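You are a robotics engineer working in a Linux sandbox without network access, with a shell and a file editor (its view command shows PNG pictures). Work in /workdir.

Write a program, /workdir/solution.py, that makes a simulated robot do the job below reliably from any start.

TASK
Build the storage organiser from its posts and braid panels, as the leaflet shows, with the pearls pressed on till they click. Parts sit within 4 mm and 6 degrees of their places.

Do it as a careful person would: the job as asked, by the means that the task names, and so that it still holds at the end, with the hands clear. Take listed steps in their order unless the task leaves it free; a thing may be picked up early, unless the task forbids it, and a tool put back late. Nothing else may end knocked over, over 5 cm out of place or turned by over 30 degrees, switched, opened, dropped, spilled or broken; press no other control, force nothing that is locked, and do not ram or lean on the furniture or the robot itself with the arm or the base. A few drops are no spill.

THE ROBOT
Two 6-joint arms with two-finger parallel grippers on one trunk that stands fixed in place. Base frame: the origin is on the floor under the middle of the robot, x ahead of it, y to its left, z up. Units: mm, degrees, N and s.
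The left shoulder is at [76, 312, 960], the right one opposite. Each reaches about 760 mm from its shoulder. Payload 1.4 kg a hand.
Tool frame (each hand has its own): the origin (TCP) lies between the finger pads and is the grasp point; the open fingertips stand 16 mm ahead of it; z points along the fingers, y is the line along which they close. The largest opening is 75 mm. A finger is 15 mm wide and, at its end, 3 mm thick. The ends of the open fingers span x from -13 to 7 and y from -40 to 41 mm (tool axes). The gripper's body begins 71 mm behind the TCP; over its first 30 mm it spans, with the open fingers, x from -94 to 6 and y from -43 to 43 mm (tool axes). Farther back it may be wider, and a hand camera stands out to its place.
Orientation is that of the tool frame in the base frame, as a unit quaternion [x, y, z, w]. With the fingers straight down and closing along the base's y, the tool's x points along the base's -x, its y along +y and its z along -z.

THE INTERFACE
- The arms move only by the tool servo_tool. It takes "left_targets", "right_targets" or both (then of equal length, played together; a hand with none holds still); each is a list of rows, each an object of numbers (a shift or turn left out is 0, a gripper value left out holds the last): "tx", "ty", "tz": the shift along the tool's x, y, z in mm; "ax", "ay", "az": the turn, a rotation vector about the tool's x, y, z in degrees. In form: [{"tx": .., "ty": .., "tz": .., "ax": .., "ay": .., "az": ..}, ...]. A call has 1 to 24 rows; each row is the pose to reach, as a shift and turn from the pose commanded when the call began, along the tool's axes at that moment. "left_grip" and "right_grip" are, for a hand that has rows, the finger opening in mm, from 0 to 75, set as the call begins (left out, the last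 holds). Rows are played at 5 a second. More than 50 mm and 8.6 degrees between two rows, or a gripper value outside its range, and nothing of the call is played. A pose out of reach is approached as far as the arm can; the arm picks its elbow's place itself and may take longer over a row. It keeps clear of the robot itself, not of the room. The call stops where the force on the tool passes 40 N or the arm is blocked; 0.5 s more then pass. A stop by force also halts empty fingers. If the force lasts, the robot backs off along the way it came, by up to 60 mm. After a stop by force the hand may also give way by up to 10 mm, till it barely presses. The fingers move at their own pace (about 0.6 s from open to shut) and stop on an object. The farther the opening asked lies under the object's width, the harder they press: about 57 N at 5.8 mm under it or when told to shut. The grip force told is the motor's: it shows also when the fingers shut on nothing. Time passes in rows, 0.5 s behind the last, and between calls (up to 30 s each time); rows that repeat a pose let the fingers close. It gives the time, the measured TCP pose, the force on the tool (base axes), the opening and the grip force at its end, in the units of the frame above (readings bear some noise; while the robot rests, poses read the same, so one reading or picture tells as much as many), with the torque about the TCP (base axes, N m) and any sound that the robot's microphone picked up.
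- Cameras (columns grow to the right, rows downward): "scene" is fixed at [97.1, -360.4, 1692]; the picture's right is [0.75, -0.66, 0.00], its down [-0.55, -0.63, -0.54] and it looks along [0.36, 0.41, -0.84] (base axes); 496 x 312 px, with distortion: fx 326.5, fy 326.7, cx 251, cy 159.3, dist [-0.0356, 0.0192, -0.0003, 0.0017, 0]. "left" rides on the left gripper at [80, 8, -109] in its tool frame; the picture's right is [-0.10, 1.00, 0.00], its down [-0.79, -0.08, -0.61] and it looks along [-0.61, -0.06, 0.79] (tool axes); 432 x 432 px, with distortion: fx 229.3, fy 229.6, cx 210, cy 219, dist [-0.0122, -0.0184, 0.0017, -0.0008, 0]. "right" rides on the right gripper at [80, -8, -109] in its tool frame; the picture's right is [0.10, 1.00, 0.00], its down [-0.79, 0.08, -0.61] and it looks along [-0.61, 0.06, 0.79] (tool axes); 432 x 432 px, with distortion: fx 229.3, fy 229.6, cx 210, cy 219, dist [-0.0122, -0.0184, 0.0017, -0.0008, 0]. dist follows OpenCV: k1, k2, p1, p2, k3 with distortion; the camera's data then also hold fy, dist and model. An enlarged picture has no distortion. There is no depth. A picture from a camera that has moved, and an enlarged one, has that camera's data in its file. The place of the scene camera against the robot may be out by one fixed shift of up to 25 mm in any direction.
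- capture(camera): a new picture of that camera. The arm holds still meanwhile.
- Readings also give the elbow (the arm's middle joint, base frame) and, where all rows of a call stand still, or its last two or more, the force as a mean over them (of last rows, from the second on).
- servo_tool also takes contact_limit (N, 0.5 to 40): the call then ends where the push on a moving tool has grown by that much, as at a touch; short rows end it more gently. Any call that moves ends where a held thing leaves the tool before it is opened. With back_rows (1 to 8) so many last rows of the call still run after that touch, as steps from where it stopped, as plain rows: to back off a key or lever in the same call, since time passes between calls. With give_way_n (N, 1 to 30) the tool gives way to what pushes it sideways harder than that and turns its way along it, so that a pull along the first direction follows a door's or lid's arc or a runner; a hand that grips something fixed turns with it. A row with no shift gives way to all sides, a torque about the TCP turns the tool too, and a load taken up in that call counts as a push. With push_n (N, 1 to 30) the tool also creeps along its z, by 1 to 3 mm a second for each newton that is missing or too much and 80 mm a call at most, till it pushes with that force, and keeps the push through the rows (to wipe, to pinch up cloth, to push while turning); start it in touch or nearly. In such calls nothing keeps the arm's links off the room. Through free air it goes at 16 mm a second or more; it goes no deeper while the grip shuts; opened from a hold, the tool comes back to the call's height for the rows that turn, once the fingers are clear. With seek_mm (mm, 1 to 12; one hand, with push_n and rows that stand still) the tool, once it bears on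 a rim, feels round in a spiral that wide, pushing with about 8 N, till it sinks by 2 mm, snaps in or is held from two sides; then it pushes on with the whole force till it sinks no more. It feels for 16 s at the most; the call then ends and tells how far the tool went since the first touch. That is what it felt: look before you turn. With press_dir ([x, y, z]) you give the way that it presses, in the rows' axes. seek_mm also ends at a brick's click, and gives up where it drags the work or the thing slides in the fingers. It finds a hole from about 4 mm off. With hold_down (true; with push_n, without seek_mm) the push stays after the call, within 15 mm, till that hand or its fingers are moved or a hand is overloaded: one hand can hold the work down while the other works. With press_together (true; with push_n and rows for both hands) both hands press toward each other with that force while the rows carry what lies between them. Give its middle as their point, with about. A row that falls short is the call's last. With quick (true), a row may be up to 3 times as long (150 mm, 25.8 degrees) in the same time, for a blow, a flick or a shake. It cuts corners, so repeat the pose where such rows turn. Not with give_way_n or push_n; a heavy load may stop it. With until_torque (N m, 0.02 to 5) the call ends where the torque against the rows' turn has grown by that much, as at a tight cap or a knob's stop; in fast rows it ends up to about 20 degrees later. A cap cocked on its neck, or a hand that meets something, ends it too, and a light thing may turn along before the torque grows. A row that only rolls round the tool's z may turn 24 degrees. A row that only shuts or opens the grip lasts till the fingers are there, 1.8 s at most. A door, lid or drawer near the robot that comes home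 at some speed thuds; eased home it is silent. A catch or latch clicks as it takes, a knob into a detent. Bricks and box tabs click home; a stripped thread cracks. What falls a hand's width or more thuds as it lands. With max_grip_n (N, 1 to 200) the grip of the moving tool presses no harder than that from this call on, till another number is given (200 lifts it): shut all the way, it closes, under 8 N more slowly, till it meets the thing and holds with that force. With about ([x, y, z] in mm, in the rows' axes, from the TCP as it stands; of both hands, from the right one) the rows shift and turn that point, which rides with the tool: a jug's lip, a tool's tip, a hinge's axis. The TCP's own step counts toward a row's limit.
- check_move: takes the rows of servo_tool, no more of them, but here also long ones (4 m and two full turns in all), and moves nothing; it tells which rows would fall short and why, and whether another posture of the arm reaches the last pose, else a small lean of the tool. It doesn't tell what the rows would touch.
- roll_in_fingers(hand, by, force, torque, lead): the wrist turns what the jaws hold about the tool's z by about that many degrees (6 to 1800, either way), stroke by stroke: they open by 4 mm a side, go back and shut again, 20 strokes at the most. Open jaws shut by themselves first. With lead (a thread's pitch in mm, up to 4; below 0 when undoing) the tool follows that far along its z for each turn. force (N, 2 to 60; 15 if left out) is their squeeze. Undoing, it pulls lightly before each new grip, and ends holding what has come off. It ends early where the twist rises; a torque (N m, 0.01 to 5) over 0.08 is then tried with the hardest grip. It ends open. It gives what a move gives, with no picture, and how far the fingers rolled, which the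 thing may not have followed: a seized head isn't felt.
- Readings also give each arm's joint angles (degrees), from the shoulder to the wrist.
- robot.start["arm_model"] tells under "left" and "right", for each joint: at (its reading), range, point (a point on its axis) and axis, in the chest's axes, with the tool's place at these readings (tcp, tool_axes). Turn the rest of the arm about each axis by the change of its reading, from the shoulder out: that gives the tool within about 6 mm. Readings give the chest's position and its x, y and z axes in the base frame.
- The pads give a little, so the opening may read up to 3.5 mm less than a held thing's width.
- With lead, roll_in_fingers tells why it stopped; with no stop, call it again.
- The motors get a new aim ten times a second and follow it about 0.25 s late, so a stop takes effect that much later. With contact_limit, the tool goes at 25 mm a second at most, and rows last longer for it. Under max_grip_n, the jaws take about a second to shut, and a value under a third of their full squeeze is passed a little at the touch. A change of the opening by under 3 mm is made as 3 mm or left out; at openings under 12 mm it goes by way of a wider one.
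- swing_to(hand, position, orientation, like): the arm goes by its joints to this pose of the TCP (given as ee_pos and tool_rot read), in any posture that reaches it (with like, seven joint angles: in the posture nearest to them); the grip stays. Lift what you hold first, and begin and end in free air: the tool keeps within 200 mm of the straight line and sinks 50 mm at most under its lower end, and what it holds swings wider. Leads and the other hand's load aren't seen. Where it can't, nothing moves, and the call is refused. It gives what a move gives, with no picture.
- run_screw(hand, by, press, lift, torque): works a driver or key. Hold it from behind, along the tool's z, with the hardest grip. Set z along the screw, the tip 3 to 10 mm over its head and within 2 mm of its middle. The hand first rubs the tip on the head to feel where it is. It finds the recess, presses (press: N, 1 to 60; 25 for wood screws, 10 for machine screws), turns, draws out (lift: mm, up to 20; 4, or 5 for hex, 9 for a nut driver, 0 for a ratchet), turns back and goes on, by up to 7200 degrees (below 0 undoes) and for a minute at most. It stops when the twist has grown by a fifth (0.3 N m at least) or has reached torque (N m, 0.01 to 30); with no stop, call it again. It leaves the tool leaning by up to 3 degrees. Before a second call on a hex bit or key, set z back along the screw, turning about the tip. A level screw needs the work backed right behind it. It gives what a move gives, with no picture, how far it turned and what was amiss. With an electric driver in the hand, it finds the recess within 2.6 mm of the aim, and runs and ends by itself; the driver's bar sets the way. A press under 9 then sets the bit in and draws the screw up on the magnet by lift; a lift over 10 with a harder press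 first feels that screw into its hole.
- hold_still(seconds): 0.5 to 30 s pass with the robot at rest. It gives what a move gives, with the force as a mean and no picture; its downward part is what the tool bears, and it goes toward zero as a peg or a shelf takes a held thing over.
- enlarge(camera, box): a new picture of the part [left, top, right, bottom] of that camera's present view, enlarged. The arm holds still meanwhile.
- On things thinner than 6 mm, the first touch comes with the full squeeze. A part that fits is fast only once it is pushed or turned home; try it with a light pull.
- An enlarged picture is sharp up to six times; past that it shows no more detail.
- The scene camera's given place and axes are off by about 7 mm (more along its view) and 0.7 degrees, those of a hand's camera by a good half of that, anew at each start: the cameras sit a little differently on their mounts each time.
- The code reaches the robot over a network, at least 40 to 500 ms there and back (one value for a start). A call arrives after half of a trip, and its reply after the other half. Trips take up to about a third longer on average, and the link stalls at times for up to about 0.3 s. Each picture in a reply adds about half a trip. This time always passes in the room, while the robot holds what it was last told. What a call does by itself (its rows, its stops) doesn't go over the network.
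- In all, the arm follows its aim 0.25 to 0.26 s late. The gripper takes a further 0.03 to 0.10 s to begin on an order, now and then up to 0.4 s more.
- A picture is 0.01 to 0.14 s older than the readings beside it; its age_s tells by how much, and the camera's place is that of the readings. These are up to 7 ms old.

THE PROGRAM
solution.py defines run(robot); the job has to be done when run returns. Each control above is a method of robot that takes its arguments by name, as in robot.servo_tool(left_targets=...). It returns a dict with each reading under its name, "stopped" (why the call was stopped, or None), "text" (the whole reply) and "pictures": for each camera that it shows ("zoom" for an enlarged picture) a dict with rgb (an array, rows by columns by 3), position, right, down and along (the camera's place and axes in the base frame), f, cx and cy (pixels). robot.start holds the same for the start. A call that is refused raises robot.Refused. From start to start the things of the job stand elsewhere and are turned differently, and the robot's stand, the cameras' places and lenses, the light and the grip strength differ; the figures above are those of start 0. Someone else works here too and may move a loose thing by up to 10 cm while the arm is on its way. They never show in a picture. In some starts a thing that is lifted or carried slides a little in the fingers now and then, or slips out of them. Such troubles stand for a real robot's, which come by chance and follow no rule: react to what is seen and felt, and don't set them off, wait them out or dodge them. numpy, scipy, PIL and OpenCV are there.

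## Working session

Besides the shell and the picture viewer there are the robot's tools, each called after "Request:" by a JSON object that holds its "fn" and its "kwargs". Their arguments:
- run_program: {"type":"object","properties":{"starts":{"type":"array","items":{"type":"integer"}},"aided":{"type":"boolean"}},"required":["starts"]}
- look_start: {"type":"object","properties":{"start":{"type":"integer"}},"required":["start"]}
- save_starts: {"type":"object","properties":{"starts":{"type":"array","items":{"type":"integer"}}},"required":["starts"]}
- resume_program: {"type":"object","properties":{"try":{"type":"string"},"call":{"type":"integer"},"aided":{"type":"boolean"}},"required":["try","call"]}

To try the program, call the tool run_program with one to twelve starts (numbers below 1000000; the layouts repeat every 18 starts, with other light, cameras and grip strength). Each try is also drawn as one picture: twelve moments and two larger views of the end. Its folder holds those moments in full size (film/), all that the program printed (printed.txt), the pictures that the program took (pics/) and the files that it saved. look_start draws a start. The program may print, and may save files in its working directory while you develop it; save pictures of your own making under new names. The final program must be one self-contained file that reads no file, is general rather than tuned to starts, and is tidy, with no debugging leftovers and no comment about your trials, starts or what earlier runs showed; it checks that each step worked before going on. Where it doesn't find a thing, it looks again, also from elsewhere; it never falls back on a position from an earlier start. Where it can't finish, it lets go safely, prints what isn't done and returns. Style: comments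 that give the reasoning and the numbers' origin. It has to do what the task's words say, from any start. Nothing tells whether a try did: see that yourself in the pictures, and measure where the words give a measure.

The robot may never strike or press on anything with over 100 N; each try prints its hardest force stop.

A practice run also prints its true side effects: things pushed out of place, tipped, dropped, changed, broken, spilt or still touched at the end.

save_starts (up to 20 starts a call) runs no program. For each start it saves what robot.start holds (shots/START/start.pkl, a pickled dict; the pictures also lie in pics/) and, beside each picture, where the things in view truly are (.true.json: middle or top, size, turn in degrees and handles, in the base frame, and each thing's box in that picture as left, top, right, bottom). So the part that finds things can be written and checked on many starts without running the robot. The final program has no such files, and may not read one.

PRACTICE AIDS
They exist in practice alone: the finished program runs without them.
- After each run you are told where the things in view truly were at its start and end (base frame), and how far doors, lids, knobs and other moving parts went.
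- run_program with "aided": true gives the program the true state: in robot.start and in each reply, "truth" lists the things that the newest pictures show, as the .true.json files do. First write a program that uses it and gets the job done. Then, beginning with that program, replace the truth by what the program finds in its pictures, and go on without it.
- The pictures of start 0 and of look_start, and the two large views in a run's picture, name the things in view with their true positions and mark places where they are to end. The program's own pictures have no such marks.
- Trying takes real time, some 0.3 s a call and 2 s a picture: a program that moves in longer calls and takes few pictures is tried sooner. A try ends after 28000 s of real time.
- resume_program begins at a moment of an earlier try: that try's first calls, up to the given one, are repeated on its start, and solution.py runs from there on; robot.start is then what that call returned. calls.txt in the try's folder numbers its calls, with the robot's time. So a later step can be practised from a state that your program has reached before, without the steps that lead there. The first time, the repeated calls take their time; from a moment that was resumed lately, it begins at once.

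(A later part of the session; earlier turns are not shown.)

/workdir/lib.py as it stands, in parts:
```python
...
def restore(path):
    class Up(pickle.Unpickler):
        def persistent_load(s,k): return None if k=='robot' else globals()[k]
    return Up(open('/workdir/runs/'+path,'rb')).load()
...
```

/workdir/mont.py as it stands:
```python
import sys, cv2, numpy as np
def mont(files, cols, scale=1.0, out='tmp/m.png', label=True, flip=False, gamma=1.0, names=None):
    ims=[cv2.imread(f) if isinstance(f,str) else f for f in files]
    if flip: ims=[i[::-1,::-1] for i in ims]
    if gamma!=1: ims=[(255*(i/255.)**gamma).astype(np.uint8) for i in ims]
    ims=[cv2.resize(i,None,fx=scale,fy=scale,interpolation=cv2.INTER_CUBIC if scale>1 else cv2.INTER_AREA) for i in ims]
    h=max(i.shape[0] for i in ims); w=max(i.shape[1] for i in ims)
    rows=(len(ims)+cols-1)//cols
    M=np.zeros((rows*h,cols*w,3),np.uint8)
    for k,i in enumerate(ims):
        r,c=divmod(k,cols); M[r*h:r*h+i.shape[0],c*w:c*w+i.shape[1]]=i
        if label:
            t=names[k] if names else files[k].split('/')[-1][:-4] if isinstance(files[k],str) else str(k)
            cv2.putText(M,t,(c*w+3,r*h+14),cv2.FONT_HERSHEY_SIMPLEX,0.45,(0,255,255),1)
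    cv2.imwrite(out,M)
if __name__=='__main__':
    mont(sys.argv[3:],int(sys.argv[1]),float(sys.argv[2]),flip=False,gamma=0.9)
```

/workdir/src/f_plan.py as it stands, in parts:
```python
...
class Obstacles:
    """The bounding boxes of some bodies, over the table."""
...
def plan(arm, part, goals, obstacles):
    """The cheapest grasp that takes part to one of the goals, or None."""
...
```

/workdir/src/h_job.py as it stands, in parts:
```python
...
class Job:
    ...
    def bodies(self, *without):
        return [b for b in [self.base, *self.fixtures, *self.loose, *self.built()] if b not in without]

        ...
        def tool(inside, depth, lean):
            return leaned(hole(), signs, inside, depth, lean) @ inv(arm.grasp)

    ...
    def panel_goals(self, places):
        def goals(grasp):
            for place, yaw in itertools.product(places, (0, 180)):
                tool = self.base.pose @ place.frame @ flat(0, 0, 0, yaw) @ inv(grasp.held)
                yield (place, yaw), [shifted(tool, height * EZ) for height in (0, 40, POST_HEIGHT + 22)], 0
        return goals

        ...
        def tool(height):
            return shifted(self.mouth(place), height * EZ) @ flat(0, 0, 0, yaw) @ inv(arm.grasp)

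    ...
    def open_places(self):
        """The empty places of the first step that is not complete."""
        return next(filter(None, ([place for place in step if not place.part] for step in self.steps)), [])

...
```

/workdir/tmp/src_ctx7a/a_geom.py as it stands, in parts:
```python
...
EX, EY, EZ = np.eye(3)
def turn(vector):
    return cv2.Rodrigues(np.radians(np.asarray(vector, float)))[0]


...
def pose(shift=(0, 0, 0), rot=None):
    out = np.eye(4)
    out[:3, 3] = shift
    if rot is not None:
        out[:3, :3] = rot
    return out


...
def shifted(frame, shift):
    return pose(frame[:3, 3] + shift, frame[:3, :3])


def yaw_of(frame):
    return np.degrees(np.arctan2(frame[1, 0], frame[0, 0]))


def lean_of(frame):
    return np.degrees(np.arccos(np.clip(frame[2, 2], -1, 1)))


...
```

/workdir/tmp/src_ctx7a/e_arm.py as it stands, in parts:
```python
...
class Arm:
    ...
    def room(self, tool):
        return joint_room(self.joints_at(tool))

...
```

```bash
cd /workdir; cat src/c_vision.py; cat src/d_kin.py
```

```text
# ---------------------------------------------------------------- seeing


class Body:
    """A rigid thing whose pose can be fitted. A hand is a body that carries a camera."""

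    def __init__(self, shape, frame, kind=""):
        self.shape, self.pose, self.kind = shape, frame, kind
        self.shade = self.moves = 0
        self.stand = None        # for a panel or the divider, the stand that holds it upright
        self.home = frame        # where a part rested before it was taken


class Picture:
    """One picture, taken from hand (a Body) by the camera at mount in the tool's frame."""

    def __init__(self, raw):
        self.rgb = np.asarray(raw["rgb"]).astype(np.float32)
        self.focal = np.array([raw["f"], raw.get("fy", raw["f"])])
        self.centre = np.array([raw["cx"], raw["cy"]])
        self.dist = raw.get("dist")
        axes = np.array([raw["right"], raw["down"], raw["along"]]).T
        self.read = pose(raw["position"], Rotation.from_matrix(axes).as_matrix())
        self.hand = self.mount = self.side = None
        self.maps = {}

    @property
    def camera(self):
        return self.hand.pose @ self.mount

    def pixels(self, points):
        """Where points, given in the camera's frame, appear."""
        xy = points[..., :2] / np.maximum(points[..., 2:], 5)
        if self.dist is not None:
            k1, k2, p1, p2 = self.dist[:4]
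            x, y = xy[..., 0], xy[..., 1]
            r2 = np.minimum(x * x + y * y, 2.2)
            gain = 1 + k1 * r2 + k2 * r2 * r2
            xy = np.stack([x * gain + 2 * p1 * x * y + p2 * (r2 + 2 * x * x),
                           y * gain + p1 * (r2 + 2 * y * y) + 2 * p2 * x * y], -1)
        return xy * self.focal + self.centre

    def project(self, points):
        return self.pixels(apply(inv(self.camera), points))

    def inside(self, uv, border=3):
        limit = np.array(self.rgb.shape[1::-1]) - 1 - border
        return ((uv > border) & (uv < limit)).all(-1)

    def sample(self, uv, image=None):
        image = self.rgb if image is None else image
        flat_uv = np.clip(uv.reshape(-1, 2), -9, 9999).astype(np.float32)
        count = len(flat_uv)
        grid = np.resize(flat_uv, (count // 1024 + 1, 1024, 2))
        out = cv2.remap(image, grid, None, cv2.INTER_LINEAR, borderMode=cv2.BORDER_REPLICATE)
        return out.reshape((-1,) + image.shape[2:])[:count].reshape(uv.shape[:-1] + image.shape[2:])

    def hidden(self, points, bodies, grow=0.8):
        """Which points are out of sight behind the fingers or these bodies."""
        eye = self.camera[:3, 3]
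        out = np.zeros(len(points), bool)
        for body in [self.hand, *bodies]:
            frame = inv(body.pose)
            local_eye, local = apply(frame, eye), apply(frame, points)
            near = body.shape.bounds.hides(local_eye, local, grow) & ~out
            if near.any():
                out[near] = np.any([solid.hides(local_eye, local[near], grow) for solid in body.shape.solids], 0)
        return out

    def visible_edges(self, body, others):
        rows = body.shape.edges(apply(inv(body.pose), self.camera[:3, 3]))
        points = apply(body.pose, rows[:, :3])
        local = apply(inv(self.camera), points)
        keep = self.inside(self.pixels(local)) & (local[:, 2] > 20)
        if body is not self.hand:
            keep[keep] = ~self.hidden(points[keep], [o for o in others if o is not body])
        return rows[keep]

    def normals(self, frame, rows):
        """Pixels and edge normals of a body's edge samples, the body being at frame."""
        local = inv(self.camera) @ frame
        uv = self.pixels(apply(local, rows[:, :3]))
        along = unit(self.pixels(apply(local, rows[:, :3] + 0.2 * rows[:, 3:6])) - uv)
        return uv, np.c_[along[:, 1], -along[:, 0]]

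    def find_edges(self, uv, normal, polarity, reach):
        """The likeliest edge within reach (px) along each normal, and its contrast."""
        offsets = np.arange(-np.ceil(reach) - 2, np.ceil(reach) + 2.01, 0.5)
        grid = uv[:, None] + offsets[None, :, None] * normal[:, None]
        along = np.c_[-normal[:, 1], normal[:, 0]][:, None]
        profile = sum(self.sample(grid + k * along) for k in (-1.5, -0.5, 0.5, 1.5)) / 4
        step = profile[:, 4:] + profile[:, 3:-1] - profile[:, 1:-3] - profile[:, :-4]
        size = np.linalg.norm(step, axis=2)
        size[step.sum(2) * polarity[:, None] < 0] = 0
        peak = (size[:, 1:-1] >= size[:, :-2]) & (size[:, 1:-1] > size[:, 2:])
        contrast = peak * size[:, 1:-1] / (profile.sum(2)[:, 3:-3] + 120)
        offsets = offsets[3:-3]
        best = np.argmax(np.sqrt(contrast) * np.exp(-0.5 * (offsets / reach) ** 2), 1)
        row = np.arange(len(best))
        a, b, c = (size[row, best + k] for k in range(3))
        found = offsets[best] + 0.25 * np.clip((a - c) / np.minimum(a - 2 * b + c, -1e-6), -1, 1)
        return uv + found[:, None] * normal, contrast[row, best]

    def edge_map(self, blur):
        """The local structure tensor of the log colours, which lighting leaves much alone."""
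        blur = round(max(blur, 0.5) * 2) / 2
        if blur not in self.maps:
            log = cv2.GaussianBlur(np.log(self.rgb + 30), (0, 0), max(0.7, 0.5 * blur))
            gx, gy = (cv2.Sobel(log, cv2.CV_32F, *d, scale=max(1, blur ** 0.5) / 8) for d in ((1, 0), (0, 1)))
            tensor = np.dstack([(gx * gx).sum(2), (gx * gy).sum(2), (gy * gy).sum(2)])
            self.maps[blur] = cv2.GaussianBlur(tensor, (0, 0), 0.7 * blur)
        return self.maps[blur]

    def edge_score(self, uv, normal, blur):
        """From 0 to 1: how clearly an edge with this normal passes through each pixel."""
        xx, xy, yy = np.moveaxis(self.sample(uv, self.edge_map(blur)), -1, 0)
        nx, ny = normal[..., 0], normal[..., 1]
        across = np.maximum(xx * nx * nx + 2 * xy * nx * ny + yy * ny * ny, 0)
        strength = np.maximum(np.sqrt(across) - 1.5 * np.sqrt(np.maximum(xx + yy - across, 0)), 0)
        return strength / (strength + 0.06) * self.inside(uv)

    def tints(self):
        """From 0 to 1, how far each pixel stands out from those round it: as wood or gold, and as a leaf."""
        if "tints" not in self.maps:
            red, green, blue = np.moveaxis(np.log(cv2.GaussianBlur(self.rgb, (0, 0), 1) + 10), -1, 0)

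            def peaks(cue, angle):
                size = int(self.focal[0] * np.radians(angle))
                return cv2.morphologyEx(cue, cv2.MORPH_TOPHAT, np.ones((size, size), np.uint8))
            warm = peaks(np.minimum(red - blue, 2 * (green - blue)), 12)
            leaf = np.maximum(peaks(red - green - np.maximum(green - blue, 0), 4), 1.5 * peaks(green - red, 4) - 0.15)
            self.maps["tints"] = np.sqrt(np.clip(np.dstack([warm, leaf]) - 0.15, 0, 0.7) / 0.7)
        return self.maps["tints"]

    def leaf_match(self, body, shifts, others):
        """For each shift of a body, how many of the points on its leaves show red or green; and of how many."""
        eye, points = apply(inv(body.pose), self.camera[:3, 3]), body.shape.leaves
        points = apply(body.pose, points[points[:, 0] * unit(eye)[0] > 0.8])
        if len(points):
            points = points[self.inside(self.project(points)) & ~self.hidden(points, [o for o in others if o is not body])]
        if not len(points):
            return np.zeros(len(shifts)), 0
        red, green, _ = np.moveaxis(np.log(self.sample(self.project(points + shifts[:, None])) + 10), -1, 0)
        return np.clip(np.maximum(red - green - 0.5, green - red - 0.2) / 0.4, 0, 1).sum(1), len(points)

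    def scale(self, point):
        """Pixels per mm at a point."""
        return self.focal[0] / max(apply(inv(self.camera), point)[2], 30)


class Fit:
    """Fits the poses of bodies and hands to the edges in pictures, held by soft ties."""

    def __init__(self, pictures, others=()):
        self.pictures, self.others = list(pictures), list(others)
        self.free, self.shown, self.ties = [], [], []
        self.counts, self.support, self.information = {}, {}, None

    def tie(self, body, sigma, frame=None, to=None, axes=None, shown=True):
        """body lies at frame (on the body to, else in the room) within sigma.

        sigma holds three shifts and three turns, along the axes of the pose axes, which is
        given in the body's own frame.
        """
        if frame is None:
            frame = body.pose if to is None else inv(to.pose) @ body.pose
        self.ties.append((body, to, frame, np.eye(4) if axes is None else axes, np.array(sigma, float)))
        if body not in self.free:
            self.free.append(body)
            if shown:
                self.shown.append(body)
        return self

    def tie_hands(self, shift=0.7, angle=0.15):
        """The calibrated arm is good to about this much (its gears' play remains)."""
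        for hand in {id(p.hand): p.hand for p in self.pictures}.values():
            self.tie(hand, [shift] * 3 + [angle] * 3, shown=False)
        return self

    def slot(self, body):
        return slice(6 * self.free.index(body), 6 * self.free.index(body) + 6)

    def measure(self, reach):
        found = []
        for picture in self.pictures:
            for body in self.shown:
                rows = picture.visible_edges(body, self.shown + self.others)
                if len(rows):
                    scale = picture.scale(apply(body.pose, rows[:, :3].mean(0)))
                    pixels = float(np.clip(reach * scale, 1.5, 25))
                    uv, normal = picture.normals(body.pose, rows)
                    edge, contrast = picture.find_edges(uv, normal, rows[:, 6], pixels)
                    found.append((picture, body, rows[:, :3], edge, normal, contrast, pixels, scale))
        return found

    def step(self, found):
        size = 6 * len(self.free)
        matrix, gradient = np.zeros((size, size)), np.zeros(size)
        self.counts = {body: np.zeros(2) for body in self.shown}
        for picture, body, points, edge, normal, contrast, pixels, scale in found:
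            to_camera = inv(picture.camera) @ body.pose
            local = apply(to_camera, points)
            miss = ((picture.pixels(local) - edge) * normal).sum(1)
            slope = np.c_[normal, -(normal * local[:, :2]).sum(1) / local[:, 2]] * picture.focal[0] / local[:, 2:]
            rows = np.zeros((len(miss), size))
            in_body = slope @ to_camera[:3, :3]
            rows[:, self.slot(body)] = np.c_[in_body, np.radians(np.cross(points, in_body))]
            if picture.hand in self.free:
                in_hand = slope @ picture.mount[:3, :3].T
                lever = apply(picture.mount, local)
                rows[:, self.slot(picture.hand)] -= np.c_[in_hand, np.radians(np.cross(lever, in_hand))]
            # Samples on one edge share their errors, so each counts as rather noisy.
            noise = np.hypot(0.45, 0.2 * scale)
            weight = np.clip(contrast / 0.08 - 0.25, 0, 1) / (1 + (miss / (0.55 * pixels)) ** 2) ** 2 / noise ** 2
            matrix += rows.T @ (weight[:, None] * rows)
            gradient += rows.T @ (weight * miss)
            self.counts[body] += ((contrast > 0.03) & (np.abs(miss) < max(0.7, 0.4 * scale))).sum(), len(miss)
        self.support = {body: self.borne_out([body]) for body in self.shown}
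        self.information = matrix.copy()
        for body, to, frame, axes, sigma in self.ties:
            relative = body.pose if to is None else inv(to.pose) @ body.pose
            miss = six_of(inv(frame @ axes) @ relative @ axes) / sigma
            rows = np.zeros((6, size))
            rows[:, self.slot(body)] = adjoint(inv(axes)) / sigma[:, None]
            if to in self.free:
                rows[:, self.slot(to)] = -adjoint(inv(relative @ axes)) / sigma[:, None]
            matrix += rows.T @ rows
            gradient += rows.T @ miss
        change = -np.linalg.solve(matrix, gradient)
        for body in self.free:
            body.pose = body.pose @ pose6(change[self.slot(body)])

    def borne_out(self, bodies):
        """The share and the number of these bodies' edge samples that the pictures confirm."""
        good, total = sum(self.counts[body] for body in bodies)
        return good / max(total, 1), int(good)

    def solve(self, reaches=(2.5, 1.5, 0.9, 0.6)):
        """reaches: how far (mm) to look for each edge, pass by pass."""
        for reach in reaches:
            found = self.measure(reach)
            for _ in range(3):
                self.step(found)
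        return self


def adjoint(frame):
    """Carries a small motion (mm, degrees) from a frame's axes to those of its parent."""
    rot = frame[:3, :3]
    out = np.zeros((6, 6))
    out[:3, :3] = out[3:, 3:] = rot
    out[:3, 3:] = np.radians(np.cross(frame[:3, 3], rot.T).T)
    return out


def best_shift(pictures, bodies, shifts, step, others=()):
    """The shift at which some bodies, moved together, match the pictures best, and its score."""
    total, count = np.zeros(len(shifts)), 10
    for picture, body in itertools.product(pictures, bodies):
        rows = picture.visible_edges(body, others)
        rows = rows[::max(1, len(rows) // 130)]
        if len(rows) >= 8:
            _, normal = picture.normals(body.pose, rows)
            points = apply(body.pose, rows[:, :3])
            blur = 0.4 * step * picture.scale(points.mean(0))
            total += picture.edge_score(picture.project(points + shifts[:, None]), normal[None], blur).sum(1)
            vivid, points = picture.leaf_match(body, shifts, others)
            total, count = total + 2 * vivid, count + len(rows) + 2 * points
    # Among equals, the smallest shift wins.
    index = np.argmax(total - 0.01 * np.linalg.norm(shifts, axis=1))
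    return shifts[index], total[index] / count


def search(pictures, body, frames, shifts, step, others=()):
    """Moves body to the best of the frames, each tried at all shifts; returns the score."""
    best = (-1.0, body.pose)
    for body.pose in frames:
        shift, score = best_shift(pictures, [body], shifts, step, others)
        if score > best[0]:
            best = (score, shifted(body.pose, shift))
    body.pose = best[1]
    return best[0]


def grid(reach, step, first=EX, second=EY, second_reach=None):
    """Shifts that cover a rectangle."""
    a, b = (np.linspace(-r, r, 2 * int(round(r / step)) + 1)
            for r in (reach, reach if second_reach is None else second_reach))
    return (a[:, None, None] * first + b[None, :, None] * second).reshape(-1, 3)


def across_sight(picture, point, reach, step):
    """Shifts that cover a cube round a point, coarsely along the line of sight."""
    sight = unit(point - picture.camera[:3, 3])
    first = unit(np.cross(sight, picture.camera[:3, 1]))
    plane = grid(reach, step, first, np.cross(sight, first))
    return np.vstack([plane + depth * sight for depth in np.linspace(-reach, reach, 2 * int(reach / 5) + 1) * (reach >= 5)])


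# ---------------------------------------------------------------- the arms' geometry
# side is +1 for the left arm and -1 for the right. The six moving joints' axes, points and
# ranges are those of robot.start["arm_model"], turned to the posture REST.

REST = np.array([0.0, 0, 90, 0, 90, 0])
RANGE = np.array([[-148, 173], [-88, 118], [2, 175], [-88, 88], [2, 178], [-118, 118]], float)
JOINT_POINTS = np.array([(60, 0, 960), (80, 0, 960), (80, 0, 1224), (325, 0, 1284),
                         (399, 0, 1284), (399, 0, 1284)], float)
UPPER_ARM, FOREARM, ELBOW_BEND = 264.0, np.hypot(245, 60), np.arctan2(60, 245)
WRIST_LINK, TOOL_LENGTH, TOOL_OFFSET = 74.0, 166.3, 44.0
WRIST = np.array([-TOOL_OFFSET, 0, -TOOL_LENGTH - WRIST_LINK])     # its first joint, in the tool's frame


def chain(side, joints):
    """The tool's pose, and each joint's axis and point."""
    frame, axes, points = np.eye(4), [], []
    for axis, point, angle in zip((-side * EZ, EY, EY, EY, side * EZ, -side * EX),
                                  JOINT_POINTS + 300 * side * EY, joints - REST):
        axes.append(frame[:3, :3] @ axis)
        points.append(apply(frame, point))
        rot = turn(axis * angle)
        frame = frame @ pose(point - rot @ point, rot)
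    tool = pose((399 + TOOL_LENGTH, 300 * side, 1284 - TOOL_OFFSET), turn((0, 90, 0)))
    return frame @ tool, np.array(axes), np.array(points)


def joints_for(side, tool):
    """The elbow-up posture for a pose; out of reach, the elbow comes out straight."""
    rot = tool[:3, :3]
    wrist = tool[:3, 3] - TOOL_LENGTH * rot[:, 2] - TOOL_OFFSET * rot[:, 0] - (60, 300 * side, 960)
    swing = np.arctan2(wrist[1], wrist[0])
    local = turn((0, 0, -np.degrees(swing))) @ rot
    pitch = np.arctan2(-local[2, 2], local[0, 2])
    sway = np.arcsin(np.clip(local[1, 2], -1, 1))
    across = (turn((0, np.degrees(pitch), 0)) @ turn((0, 0, np.degrees(sway)))).T @ local[:, 0]
    out = np.hypot(*wrist[:2]) - 20 - WRIST_LINK * np.cos(pitch)
    up = wrist[2] + WRIST_LINK * np.sin(pitch)
    cosine = (out ** 2 + up ** 2 - UPPER_ARM ** 2 - FOREARM ** 2) / (2 * UPPER_ARM * FOREARM)
    bend = np.arccos(np.clip(cosine, -1, 1))
    shoulder = np.arctan2(out, up) - np.arctan2(FOREARM * np.sin(bend), UPPER_ARM + FOREARM * np.cos(bend))
    elbow = bend + ELBOW_BEND
    return np.degrees([-side * swing, shoulder, elbow, pitch + np.pi / 2 - shoulder - elbow,
                       np.pi / 2 + side * sway, -side * np.arctan2(across[1], -across[2])])


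def trunk_gap(joints):
    """How far the hand is ahead of the robot's trunk; check_move finds its front at x = 172 at most."""
    tool = chain(1, joints)[0]
    return (hand_points(75) @ tool[0, :3]).min() + tool[0, 3] - 176


def joint_room(joints):
    """Degrees left to the nearest limit; so count a nearly straight elbow, a locked wrist and the trunk."""
    room = np.minimum(joints - RANGE[:, 0], RANGE[:, 1] - joints)
    room = min(room.min(), (joints[2] - 26) / 2, room[4] - 8)
    return min(room, trunk_gap(joints) / 2) if room > -4 else room


def camera_mount(side):
    """Where the hand's camera is meant to sit, in the tool's frame."""
    axes = [[-0.0974 * side, -0.787, -0.6092], [0.9952, -0.077 * side, -0.0597 * side], [0, -0.6122, 0.7907]]
    return pose((80.1, 7.8 * side, -109.6), Rotation.from_matrix(axes).as_matrix())


def hand_shape(opening):
    """The fingers and the gripper's body as the hand's own camera sees them."""
    solids, segments = [box(-94, 8, -62, 62, -130, -64)], []
    for sign in (-1, 1):
        def at(x, y, z):
            return x, sign * (opening / 2 + y), z
        solids.append(Solid([at(x, y, z) for x, z, thick in
                             [(6.5, 15, 2), (-8, 15, 2), (-46, -42, 2), (8, -54, 22), (8, -72, 23), (-60, -72, 23)]
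                             for y in (0, thick)]))
        segments += [(at(-11.7, 0, 10), at(-38.1, 0, -30), -sign), (at(7, 1.9, 11), at(7, 5.6, -10), sign),
                     (at(7, 7.1, -16), at(7.5, 19.9, -48), sign)] + [(at(5.8, 0.2, 14), at(5.8, 1.4, 14), sign)] * 2
    shape = Shape(solids, [], 0)
    shape.outline = Shape([], segments, 2.5)
    return shape


@functools.lru_cache(64)
def hand_points(opening):
    """Points on the fingers, the gripper's body, the wrist, and the camera with its rod."""
    finger = [(x, opening / 2 + y, z)
              for z, back, thick in [(16, -8, 2.5), (7, -14, 3), (-3, -20, 4.5), (-14, -27, 7),
                                     (-26, -35, 11), (-38, -43, 16), (-50, -52, 21), (-66, -68, 23)]
              for x in np.linspace(back, 7, 2 - back // 12) for y in (0, thick)]
    body = [(x, y, -71) for x in np.linspace(-94, 6, 7) for y in np.linspace(-43, 43, 6)]
    wrist = [circle(np.array([-TOOL_OFFSET, 0, z]), EZ, 36, 10)[:, :3] for z in (-105, -135, -165, -195)]
    rod = [(x, 0, -120) for x in range(0, 80, 12)]
    camera = [(x, y, z) for x, z in [(72, -115), (80, -109), (88, -103), (94, -111), (100, -119)]
              for y in (-19, -9, 0, 9, 19)]
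    return np.vstack([finger, np.array(finger) * (1, -1, 1), body, *wrist, rod, camera])


# The fingers, the body with the wrist, and the camera, as things for the other hand to keep clear of.
HAND_BOXES = [Shape([solid], [], 0) for solid in (box(-60, 8, -50, 50, -64, 16), box(-94, 8, -62, 62, -260, -64),
                                                  box(8, 100, -20, 20, -130, -100))]


def arms_gap(joints, other_joints, side):
    """About how far apart the two arms are; the robot stops them at some 35 mm of this measure."""
    def balls(side, joints):
        tool, _, points = chain(side, joints)
        links = np.vstack([np.linspace(a, b, 6) for a, b in zip(points[1:4], points[2:5])])
        hand = apply(tool, hand_points(75)[::3])
        return np.r_[links, hand], np.r_[np.full(len(links), 45), np.zeros(len(hand))]
    (centres, radii), (other_centres, other_radii) = balls(side, joints), balls(-side, other_joints)
    return (cdist(centres, other_centres) - radii[:, None] - other_radii).min()


class ArmErrors:
    """What lies between an arm's readings and its true pose: six joint offsets, a shift and lean
    of its root, a small pose error of the hand and a sag of the three pitch joints."""

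    SIGMA = np.array([1.2, 2.5, 3, 4, 1.5, 3, 12, 8, 6, 0.6, 0.6, 0.2, 1, 1, 1, 0.3, 0.3, 0.3, 0.8, 0.8, 0.8])

    def __init__(self, side, values):
        self.side, self.values = side, values
        root = pose((60, 300 * side, 960))
        self.root, self.hand = root @ pose6(values[6:12]) @ inv(root), pose6(values[12:18])

    def offsets(self, joints):
        links = np.sin(np.radians(np.cumsum(joints[1:4]))) * (UPPER_ARM, FOREARM, 120)
        levers = np.cumsum(links[::-1])[::-1] / 300
        return self.values[:6] + np.r_[0, self.values[18:] * levers, 0, 0]

    def true(self, joints):
        return self.root @ chain(self.side, joints + self.offsets(joints))[0] @ self.hand

    def joints(self, tool):
        """The readings at which the tool truly stands at this pose."""
        joints = joints_for(self.side, inv(self.root) @ tool @ inv(self.hand))
        return joints - self.offsets(joints - self.values[:6])


class Calibration:
    """Learns both arms' errors, and each drilled plate's x, y and yaw, from pictures of the plates."""

    def __init__(self):
        self.errors = {side: ArmErrors(side, np.zeros(len(ArmErrors.SIGMA))) for side in (1, -1)}
        self.mount = {side: camera_mount(side) for side in (1, -1)}
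        self.plates, self.sightings = {}, []

    def place(self, picture):
        """Gives a picture the best known pose of its camera."""
        picture.mount = self.mount[picture.side]
        picture.joints = joints_for(picture.side, picture.read @ inv(camera_mount(picture.side)))
        picture.hand.pose = self.errors[picture.side].true(picture.joints)
        return picture

    def add(self, picture, plate, information):
        """Notes where a picture shows a plate; information is the fit's, in the plate's axes."""
        self.plates.setdefault(plate.shape, np.array([*plate.pose[:2, 3], yaw_of(plate.pose)]))
        spread = np.linalg.inv(information + 1e-4 * np.eye(6)) + np.diag([0.5] * 3 + [0.1] * 3) ** 2
        self.sightings.append((picture.side, picture.joints, inv(picture.camera) @ plate.pose, plate.shape,
                               np.linalg.cholesky(np.linalg.inv(spread)).T))

    def plate(self, shape):
        x, y, yaw = self.plates[shape]
        return flat(x, y, BOARD_Z + shape.height, yaw)

    def solve(self, passes=1):
        shapes, count = list(self.plates), len(ArmErrors.SIGMA)
        sigma = np.r_[ArmErrors.SIGMA, ArmErrors.SIGMA, np.full(3 * len(shapes), 1e4)]
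        values = np.concatenate([self.errors[1].values, self.errors[-1].values, *self.plates.values()])
        for _ in range(passes):
            matrix, gradient = np.diag(sigma ** -2), values / sigma ** 2
            for side, joints, seen, shape, weight in self.sightings:
                used = np.r_[np.arange(count) + (count if side < 0 else 0),
                             2 * count + 3 * shapes.index(shape) + np.arange(3)]
                read = chain(side, joints)[0][:3, 3]

                def miss(part):
                    tool = ArmErrors(side, part[:count]).true(joints)
                    plate = flat(*part[count:-1], BOARD_Z + shape.height, part[-1])
                    # The readings are right to some millimetres, which pins the frame itself.
                    return np.r_[weight @ six_of(inv(tool @ self.mount[side] @ seen) @ plate),
                                 (tool[:3, 3] - read) / 20]

                now = miss(values[used])
                slope = np.array([miss(values[used] + 0.02 * d) - now for d in np.eye(len(used))]).T / 0.02
                trust = 1 / max(1.0, np.linalg.norm(now) / 5)
                matrix[np.ix_(used, used)] += trust * slope.T @ slope
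                gradient[used] += trust * slope.T @ now
            values = values - np.linalg.solve(matrix, gradient)
        self.errors = {1: ArmErrors(1, values[:count]), -1: ArmErrors(-1, values[count:2 * count])}
        self.plates = dict(zip(shapes, values[2 * count:].reshape(-1, 3)))

    def find_mount(self, pictures):
        """The fingers alone stay put in the median of a camera's pictures, and show where it sits."""
        median = copy.copy(pictures[0])
        median.rgb, median.maps = np.median([p.rgb for p in pictures], 0), {}
        median.hand, median.mount = Body(Shape([], [], 0), np.eye(4)), camera_mount(median.side)
        fingers, axes = Body(pictures[0].hand.shape.outline, np.eye(4)), median.mount[:3, :3].T
        search([median], fingers, [pose(axes[2] * depth) for depth in (-6, 0, 6)], grid(9, 1, *axes[:2]), 1)
        fit = Fit([median]).tie(fingers, [3, 3, 3, 0.25, 0.25, 0.25], np.eye(4), axes=median.mount).solve()
        self.mount[median.side] = inv(fingers.pose) @ median.mount
        return fit.support[fingers][0]
```

```bash
cd /workdir; for s in 3 15; do echo == $s; grep -E "PLAN|TROUBLE|LOST|STUCK|END|took|saved" runs/028_start$s/log.txt | grep -vE "post" | cut -c1-190 | tail -32; done
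```

```text
== 3
== saved 90 39 169
== saved 113 40 228
   113 PLAN pearl [408. 232. 758.] 87 left set_down cost 51 tilt 19 skew 0 [430. 371.]
   120 took pearl 22.0 [ 1.5 -1.2  0.3  0.1  0.5  0. ]
== saved 127 43 259
== saved 146 47 306
== saved 174 51 384
== saved 199 54 454
== saved 226 57 517
== saved 250 60 578
== saved 274 63 643
   274 PLAN red panel [ 634. -110.  779.] 1 right insert_panel cost 52 tilt 46 skew 22 [ 50. -50.]
   282 took red panel 7.7 [ 0.   0.7  0.7 -0.   0.  -0. ]
== saved 303 71 727
   303 PLAN red panel [ 569. -236.  780.] 2 right insert_panel cost 4 tilt 18 skew 0 [-50. -50.]
   310 took red panel 5.4 [-1.1  0.4  1.5 -0.2 -0.1  0.1]
== saved 332 76 805
   332 PLAN red panel [ 503. -110.  780.] 1 right insert_panel cost 2 tilt 25 skew 0 [-50.  50.]
   341 took red panel 5.4 [-0.5 -0.1  1.9  0.3 -0.1  0.3]
== saved 363 83 889
   363 PLAN red panel [ 439. -236.  780.] 2 right insert_panel cost 40 tilt 39 skew 8 [50. 50.]
   373 took red panel 5.4 [ 1.8  0.4  1.1 -0.1  0.3 -0.2]
   398 TROUBLE the way is out of the right arm's reach
   418 TROUBLE the way is out of the right arm's reach
   437 TROUBLE the way is out of the right arm's reach
   456 TROUBLE the way is out of the right arm's reach
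   475 TROUBLE the way is out of the right arm's reach
   494 TROUBLE the way is out of the right arm's reach
   513 TROUBLE the way is out of the right arm's reach
STUCK the way is out of the right arm's reach
END ['red panel', 'green panel', 'green panel', 'divider', 'pearl', 'pearl', 'pearl', 'pearl'] 537 MB
== 15
== saved 516 133 1358
   516 PLAN green panel [ 502. -338.  781.] 1 right insert_panel cost 4 tilt 32 skew 0 [  0. 100.]
   526 took green panel 5.6 [ 0.7 -0.5  0.7  0.3  0.2  0.1]
== saved 545 139 1433
   545 PLAN divider [ 633. -340.  803.] 0 right insert_panel cost 56 tilt 52 skew 24 [0. 0.]
   551 took divider 21.3 [ 2.   0.1  1.8 -0.  -0.1  0.1]
   553 TROUBLE the fingers did not get the divider
== saved 569 144 1484
   569 PLAN divider [ 631. -341.  804.] 0 right insert_panel cost 67 tilt 52 skew 24 [0. 0.]
   576 took divider 5.2 [0.3 0.3 0.1 0.3 0.  0.1]
   630 TROUBLE the divider does not go into its grooves
   665 TROUBLE the divider sticks in its grooves
== saved 700 172 1860
   700 PLAN pearl [452. 232. 764.] 0 left press_pearl cost 16 tilt 10 skew 0 [ 50. 100.]
   708 took pearl 21.3 [-2.  -4.1  0.1  0.3 -0.3  0.3]
== saved 730 179 1951
   730 PLAN pearl [590. 384. 759.] 89 left set_down cost 31 tilt 45 skew 0 [481. 404.]
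   737 took pearl 21.0 [-5.9 -2.   2.8  0.5 -0.6  0.3]
== saved 746 182 2002
   746 PLAN pearl [484. 397. 764.] 0 left press_pearl cost 17 tilt 14 skew 0 [ -50. -100.]
   753 took pearl 21.3 [-1.4 -4.  -1.3  0.5  0.   0.2]
== saved 848 193 2300
   848 PLAN pearl [508. 314. 760.] 88 left set_down cost 44 tilt 45 skew 0 [435. 239.]
   857 took pearl 22.0 [ 3.  -1.6 -2.5  0.9  0.5  0.2]
== saved 865 198 2357
   865 PLAN pearl [435. 234. 764.] 0 left press_pearl cost 15 tilt 10 skew 0 [-50. 100.]
   870 took pearl 22.0 [-1.8 -2.6 -0.7  0.6 -0.7  0.6]
== saved 890 204 2439
   890 PLAN pearl [420. 327. 759.] 88 left set_down cost 25 tilt 45 skew 0 [436. 359.]
   896 TROUBLE the left arm did not get there: stopped in row 6 (left hand): the force on the tool passed its limit at 40 N (the readings are from after the stop); the commanded pose is now 
STUCK the left arm did not get there: stopped in row 6 (left hand): the force on the tool passed its limit at 40 N (the readings are from after the stop); the commanded pose is now the measu
END ['pearl'] 502 MB
```

```bash
cd /workdir; cat ed.py; cat tmp/lib.py; cat tmp/dry.py; ls tmp | tr '\n' ' '; ls shots
```

```text
def sub(path,old,new,count=1):
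    path='/workdir/'+path; s=open(path).read(); assert old in s,(path,old[:70]); open(path,'w').write(s.replace(old,new,count))
def between(path,a,b,new):
    path='/workdir/'+path; s=open(path).read(); i=s.index(a); j=s.index(b,i+1) if b else len(s); open(path,'w').write(s[:i]+new+s[j:])
A,B,C,D,E,F,G,J=['src/'+n+'.py' for n in 'a_geom b_parts c_vision d_kin e_arm f_plan g_find h_job'.split()]
from lib import *
import sys,time
cv2.setNumThreads(1)
def tr(self,what,pic,b,*a):
    if what=='PLAN': print('  ',*a,'%.0fs'%(time.time()-T[0])); T[0]=time.time()
Job.trace=tr; T=[0]
def go(self,arm,tool,opening=None,make_way=True):
    if arm.room(tool)<0: print('    go out of reach',arm.name,round(arm.room(tool),1))
    arm.joints=arm.joints_at(tool)
def take(self,arm,part,g): self.loose.remove(part); arm.held,arm.grasp=part,g.held
def insert_post(self,arm,place,yaw,*a):
    part,arm.held=arm.held,None; part.pose=self.base.pose@place.frame@flat(0,0,0,yaw); place.part=part; arm.joints=arm.joints_at(part.pose@inv(arm.grasp))
def insert_panel(self,*a): insert_post(self,*a)
def press_pearl(self,*a): insert_post(self,*a)
def set_down(self,arm,goal,rest): part,arm.held=arm.held,None; part.pose=rest; self.loose.append(part)
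def slide_base(self,post): print('   slide',self.slide_to[:2,3].round()); self.move_base(self.slide_to); self.slide_to=None
for f in (go,take,insert_post,insert_panel,press_pearl,set_down,slide_base): setattr(Job,f.__name__,f)
for s in sys.argv[1:]:
    job=restore(s if '/' in s else '021_start%s/job2.pkl'%s); t0=T[0]=time.time()
    job.aim=None
    for b in job.bodies(): b.stand=None
    job.arms=[job.left,job.right]; job.setbacks=0
    for a in job.arms: a.failed_at=[]
    job.board.pose=flat(*job.board.pose[:2,3],749,0)
    for a in (job.left,job.right): a.shoulder=JOINT_POINTS[0]+300*a.side*EY
    for p in job.loose: p.moves=0
    job.slide_to=job.work_pose(); print(s,job.base.pose[:2,3].round(),job.missing()); job.missing=lambda:[]
    try:
        while job.open_places(): job.step()
    except (Stuck,Trouble,IndexError) as e: print('STUCK',e)
    print('  time',round(time.time()-t0))
a.py a.txt b.txt b1.py body.pkl c1.py c2.py cal0.pkl cal4.pkl cb1.pkl cb13.pkl cb15.pkl cb3.pkl cb4.pkl cb7.pkl cb8.pkl cb9.pkl d1.py d2.py dry.py far.py g1.py g2.py g3.py h1.py insp.py k1.py k2.py leaf.py lg.sh m.png new15.txt new7.txt o1.txt o2.txt old15.txt old3.txt old4.txt old7.txt old8.txt old9.txt p.py p1.py p2.py p3.py p4.py q1.py q2.py q3.py q4.py r1.py s2.py s3.py src_ctx3 src_ctx4 src_ctx6a src_ctx7a st1.py st2.py st3.py st4.py st5.py st6.py st7.py v1.py v2.py v3.py v4.py v5.py v6.py 0
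1
10
11
12
13
14
15
16
17
2
3
4
5
6
7
8
9cat: tmp/lib.py: No such file or directory
```

```bash
cd /workdir; cat lib.py | head -40; cat > tmp/m1.py <<'E'
from lib import *
import sys,time
job=restore(sys.argv[1])
print(job.base.pose[:2,3].round(), yaw_of(job.base.pose))
places=job.open_places()
for part in [p for p in job.loose if p.kind==places[0].kind]:
  for arm in job.arms:
    row=[]
    for pl in places:
        t=time.time()
        g=plan(arm,part,job.panel_goals([pl]),Obstacles(job.bodies(part)))
        row.append('%s: '%pl.frame[:2,3].astype(int)+('%3d r%.0f t%d s%d'%(g.cost,min(arm.room(shifted(g.goal_tool,h*EZ)) for h in (0,88)),lean_of(g.tool@pose(rot=turn((180,0,0)))),g.skew) if g else '-')+' (%.0fs)'%(time.time()-t))
    print(part.pose[:2,3].round(),arm.name,' | '.join(row))
E
timeout 500 python3 tmp/m1.py 028_start3/state274.pkl
```

```text
import glob as _g, pickle, json
for _f in sorted(_g.glob('/workdir/src/[a-y]_*.py')): exec(compile(open(_f).read(),_f,'exec'))
from mont import mont
np.set_printoptions(precision=2,suppress=True,linewidth=200)
def load(path,side,cal,opening=75):
    d=json.load(open(path[:-4]+'.json')); d['rgb']=cv2.imread(path)[...,::-1].copy(); return mk(d,side,cal,opening)
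def mk(d,side,cal,opening=75):
    p=Picture(d); p.side=side; p.hand=Body(hand_shape(opening),np.eye(4)); return cal.place(p)
def draw(pic,bodies,scale=1.5,gamma=0.75,others=(),pts=None):
    im=cv2.resize((255*(pic.rgb[...,::-1]/255.)**gamma).astype(np.uint8),None,fx=scale,fy=scale,interpolation=cv2.INTER_CUBIC)
    cols=[(0,255,0),(0,0,255),(255,0,255),(255,255,0),(255,0,0)]
    sets=[pic.project(apply(b.pose,pic.visible_edges(b,list(bodies)+list(others))[:,:3])) for b in bodies]+([pic.project(np.array(pts))] if pts is not None else [])
    for i,uv in enumerate(sets):
        for u,v in uv:
            if abs(u)<5000 and abs(v)<5000: cv2.circle(im,(int(round((u+.5)*scale-.5)),int(round((v+.5)*scale-.5))),1,cols[i%5],-1)
    return im[::-1,::-1].copy()
def restore(path):
    class Up(pickle.Unpickler):
        def persistent_load(s,k): return None if k=='robot' else globals()[k]
    return Up(open('/workdir/runs/'+path,'rb')).load()
STARTS=(1,3,4,7,8,9,13,15)
def views(s): return pickle.load(open('/workdir/runs/021_start%d/views.pkl'%s,'rb'))
def truth(s):
    out={}
    for f in _g.glob('/workdir/shots/%d/**/*.true.json'%s,recursive=True):
        d=json.load(open(f))
        for t in (d if isinstance(d,list) else d.get('things',d.get('truth'))): out[json.dumps(t['centre'])]=t
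    return list(out.values())
class FakeRobot:
    class Refused(Exception): pass
    def __init__(s,st): s.start=pickle.load(open('/workdir/shots/%d/start.pkl'%st,'rb'))
    def swing_to(s,**k): return s.start|{'stopped':None}
def dump(job,path):
    G={id(v):k for k,v in globals().items() if isinstance(v,(Shape,type))}
    class Pk(pickle.Pickler):
        def persistent_id(s,o): return 'robot' if o is job.robot else G.get(id(o))
    Pk(open('/workdir/runs/'+path,'wb')).dump(job)
def surveyed(s):
    job=restore('021_start%d/job.pkl'%s); V=views(s)
    return job,[mk(r,sd,job.calibration) for sd,t,r in V if t=='whole'],[mk(r,sd,job.calibration) for sd,t,r in V if t=='zoom']
[417.  71.] 2.06005340218064
[ 570. -236.] left [50 50]: - (4s) | [ 50 -50]: - (3s) | [-50  50]: - (3s) | [-50 -50]: - (3s)
[ 570. -236.] right [50 50]:  50 r4 t39 s16 (7s) | [ 50 -50]:   7 r11 t32 s0 (0s) | [-50  50]:   5 r11 t25 s0 (0s) | [-50 -50]:   4 r23 t18 s0 (0s)
[ 440. -236.] left [50 50]:  26 r29 t52 s0 (0s) | [ 50 -50]:  72 r26 t39 s14 (5s) | [-50  50]:  27 r30 t52 s0 (0s) | [-50 -50]:  70 r41 t39 s14 (4s)
[ 440. -236.] right [50 50]:  42 r3 t39 s8 (7s) | [ 50 -50]:   2 r11 t25 s0 (0s) | [-50  50]:   4 r7 t18 s0 (0s) | [-50 -50]:   0 r26 t18 s0 (0s)
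[ 503. -110.] left [50 50]:  14 r30 t39 s0 (0s) | [ 50 -50]:  23 r25 t39 s0 (0s) | [-50  50]:  14 r44 t39 s0 (0s) | [-50 -50]:  23 r39 t39 s0 (0s)
[ 503. -110.] right [50 50]:  51 r3 t39 s0 (9s) | [ 50 -50]:   8 r6 t25 s0 (0s) | [-50  50]:   2 r12 t25 s0 (0s) | [-50 -50]:   0 r24 t18 s0 (0s)
[ 635. -110.] left [50 50]: - (3s) | [ 50 -50]: - (3s) | [-50  50]: - (3s) | [-50 -50]: - (3s)
[ 635. -110.] right [50 50]: 103 r3 t39 s30 (5s) | [ 50 -50]:  52 r21 t46 s22 (2s) | [-50  50]:  64 r24 t39 s30 (3s) | [-50 -50]:  52 r37 t46 s22 (2s)
```

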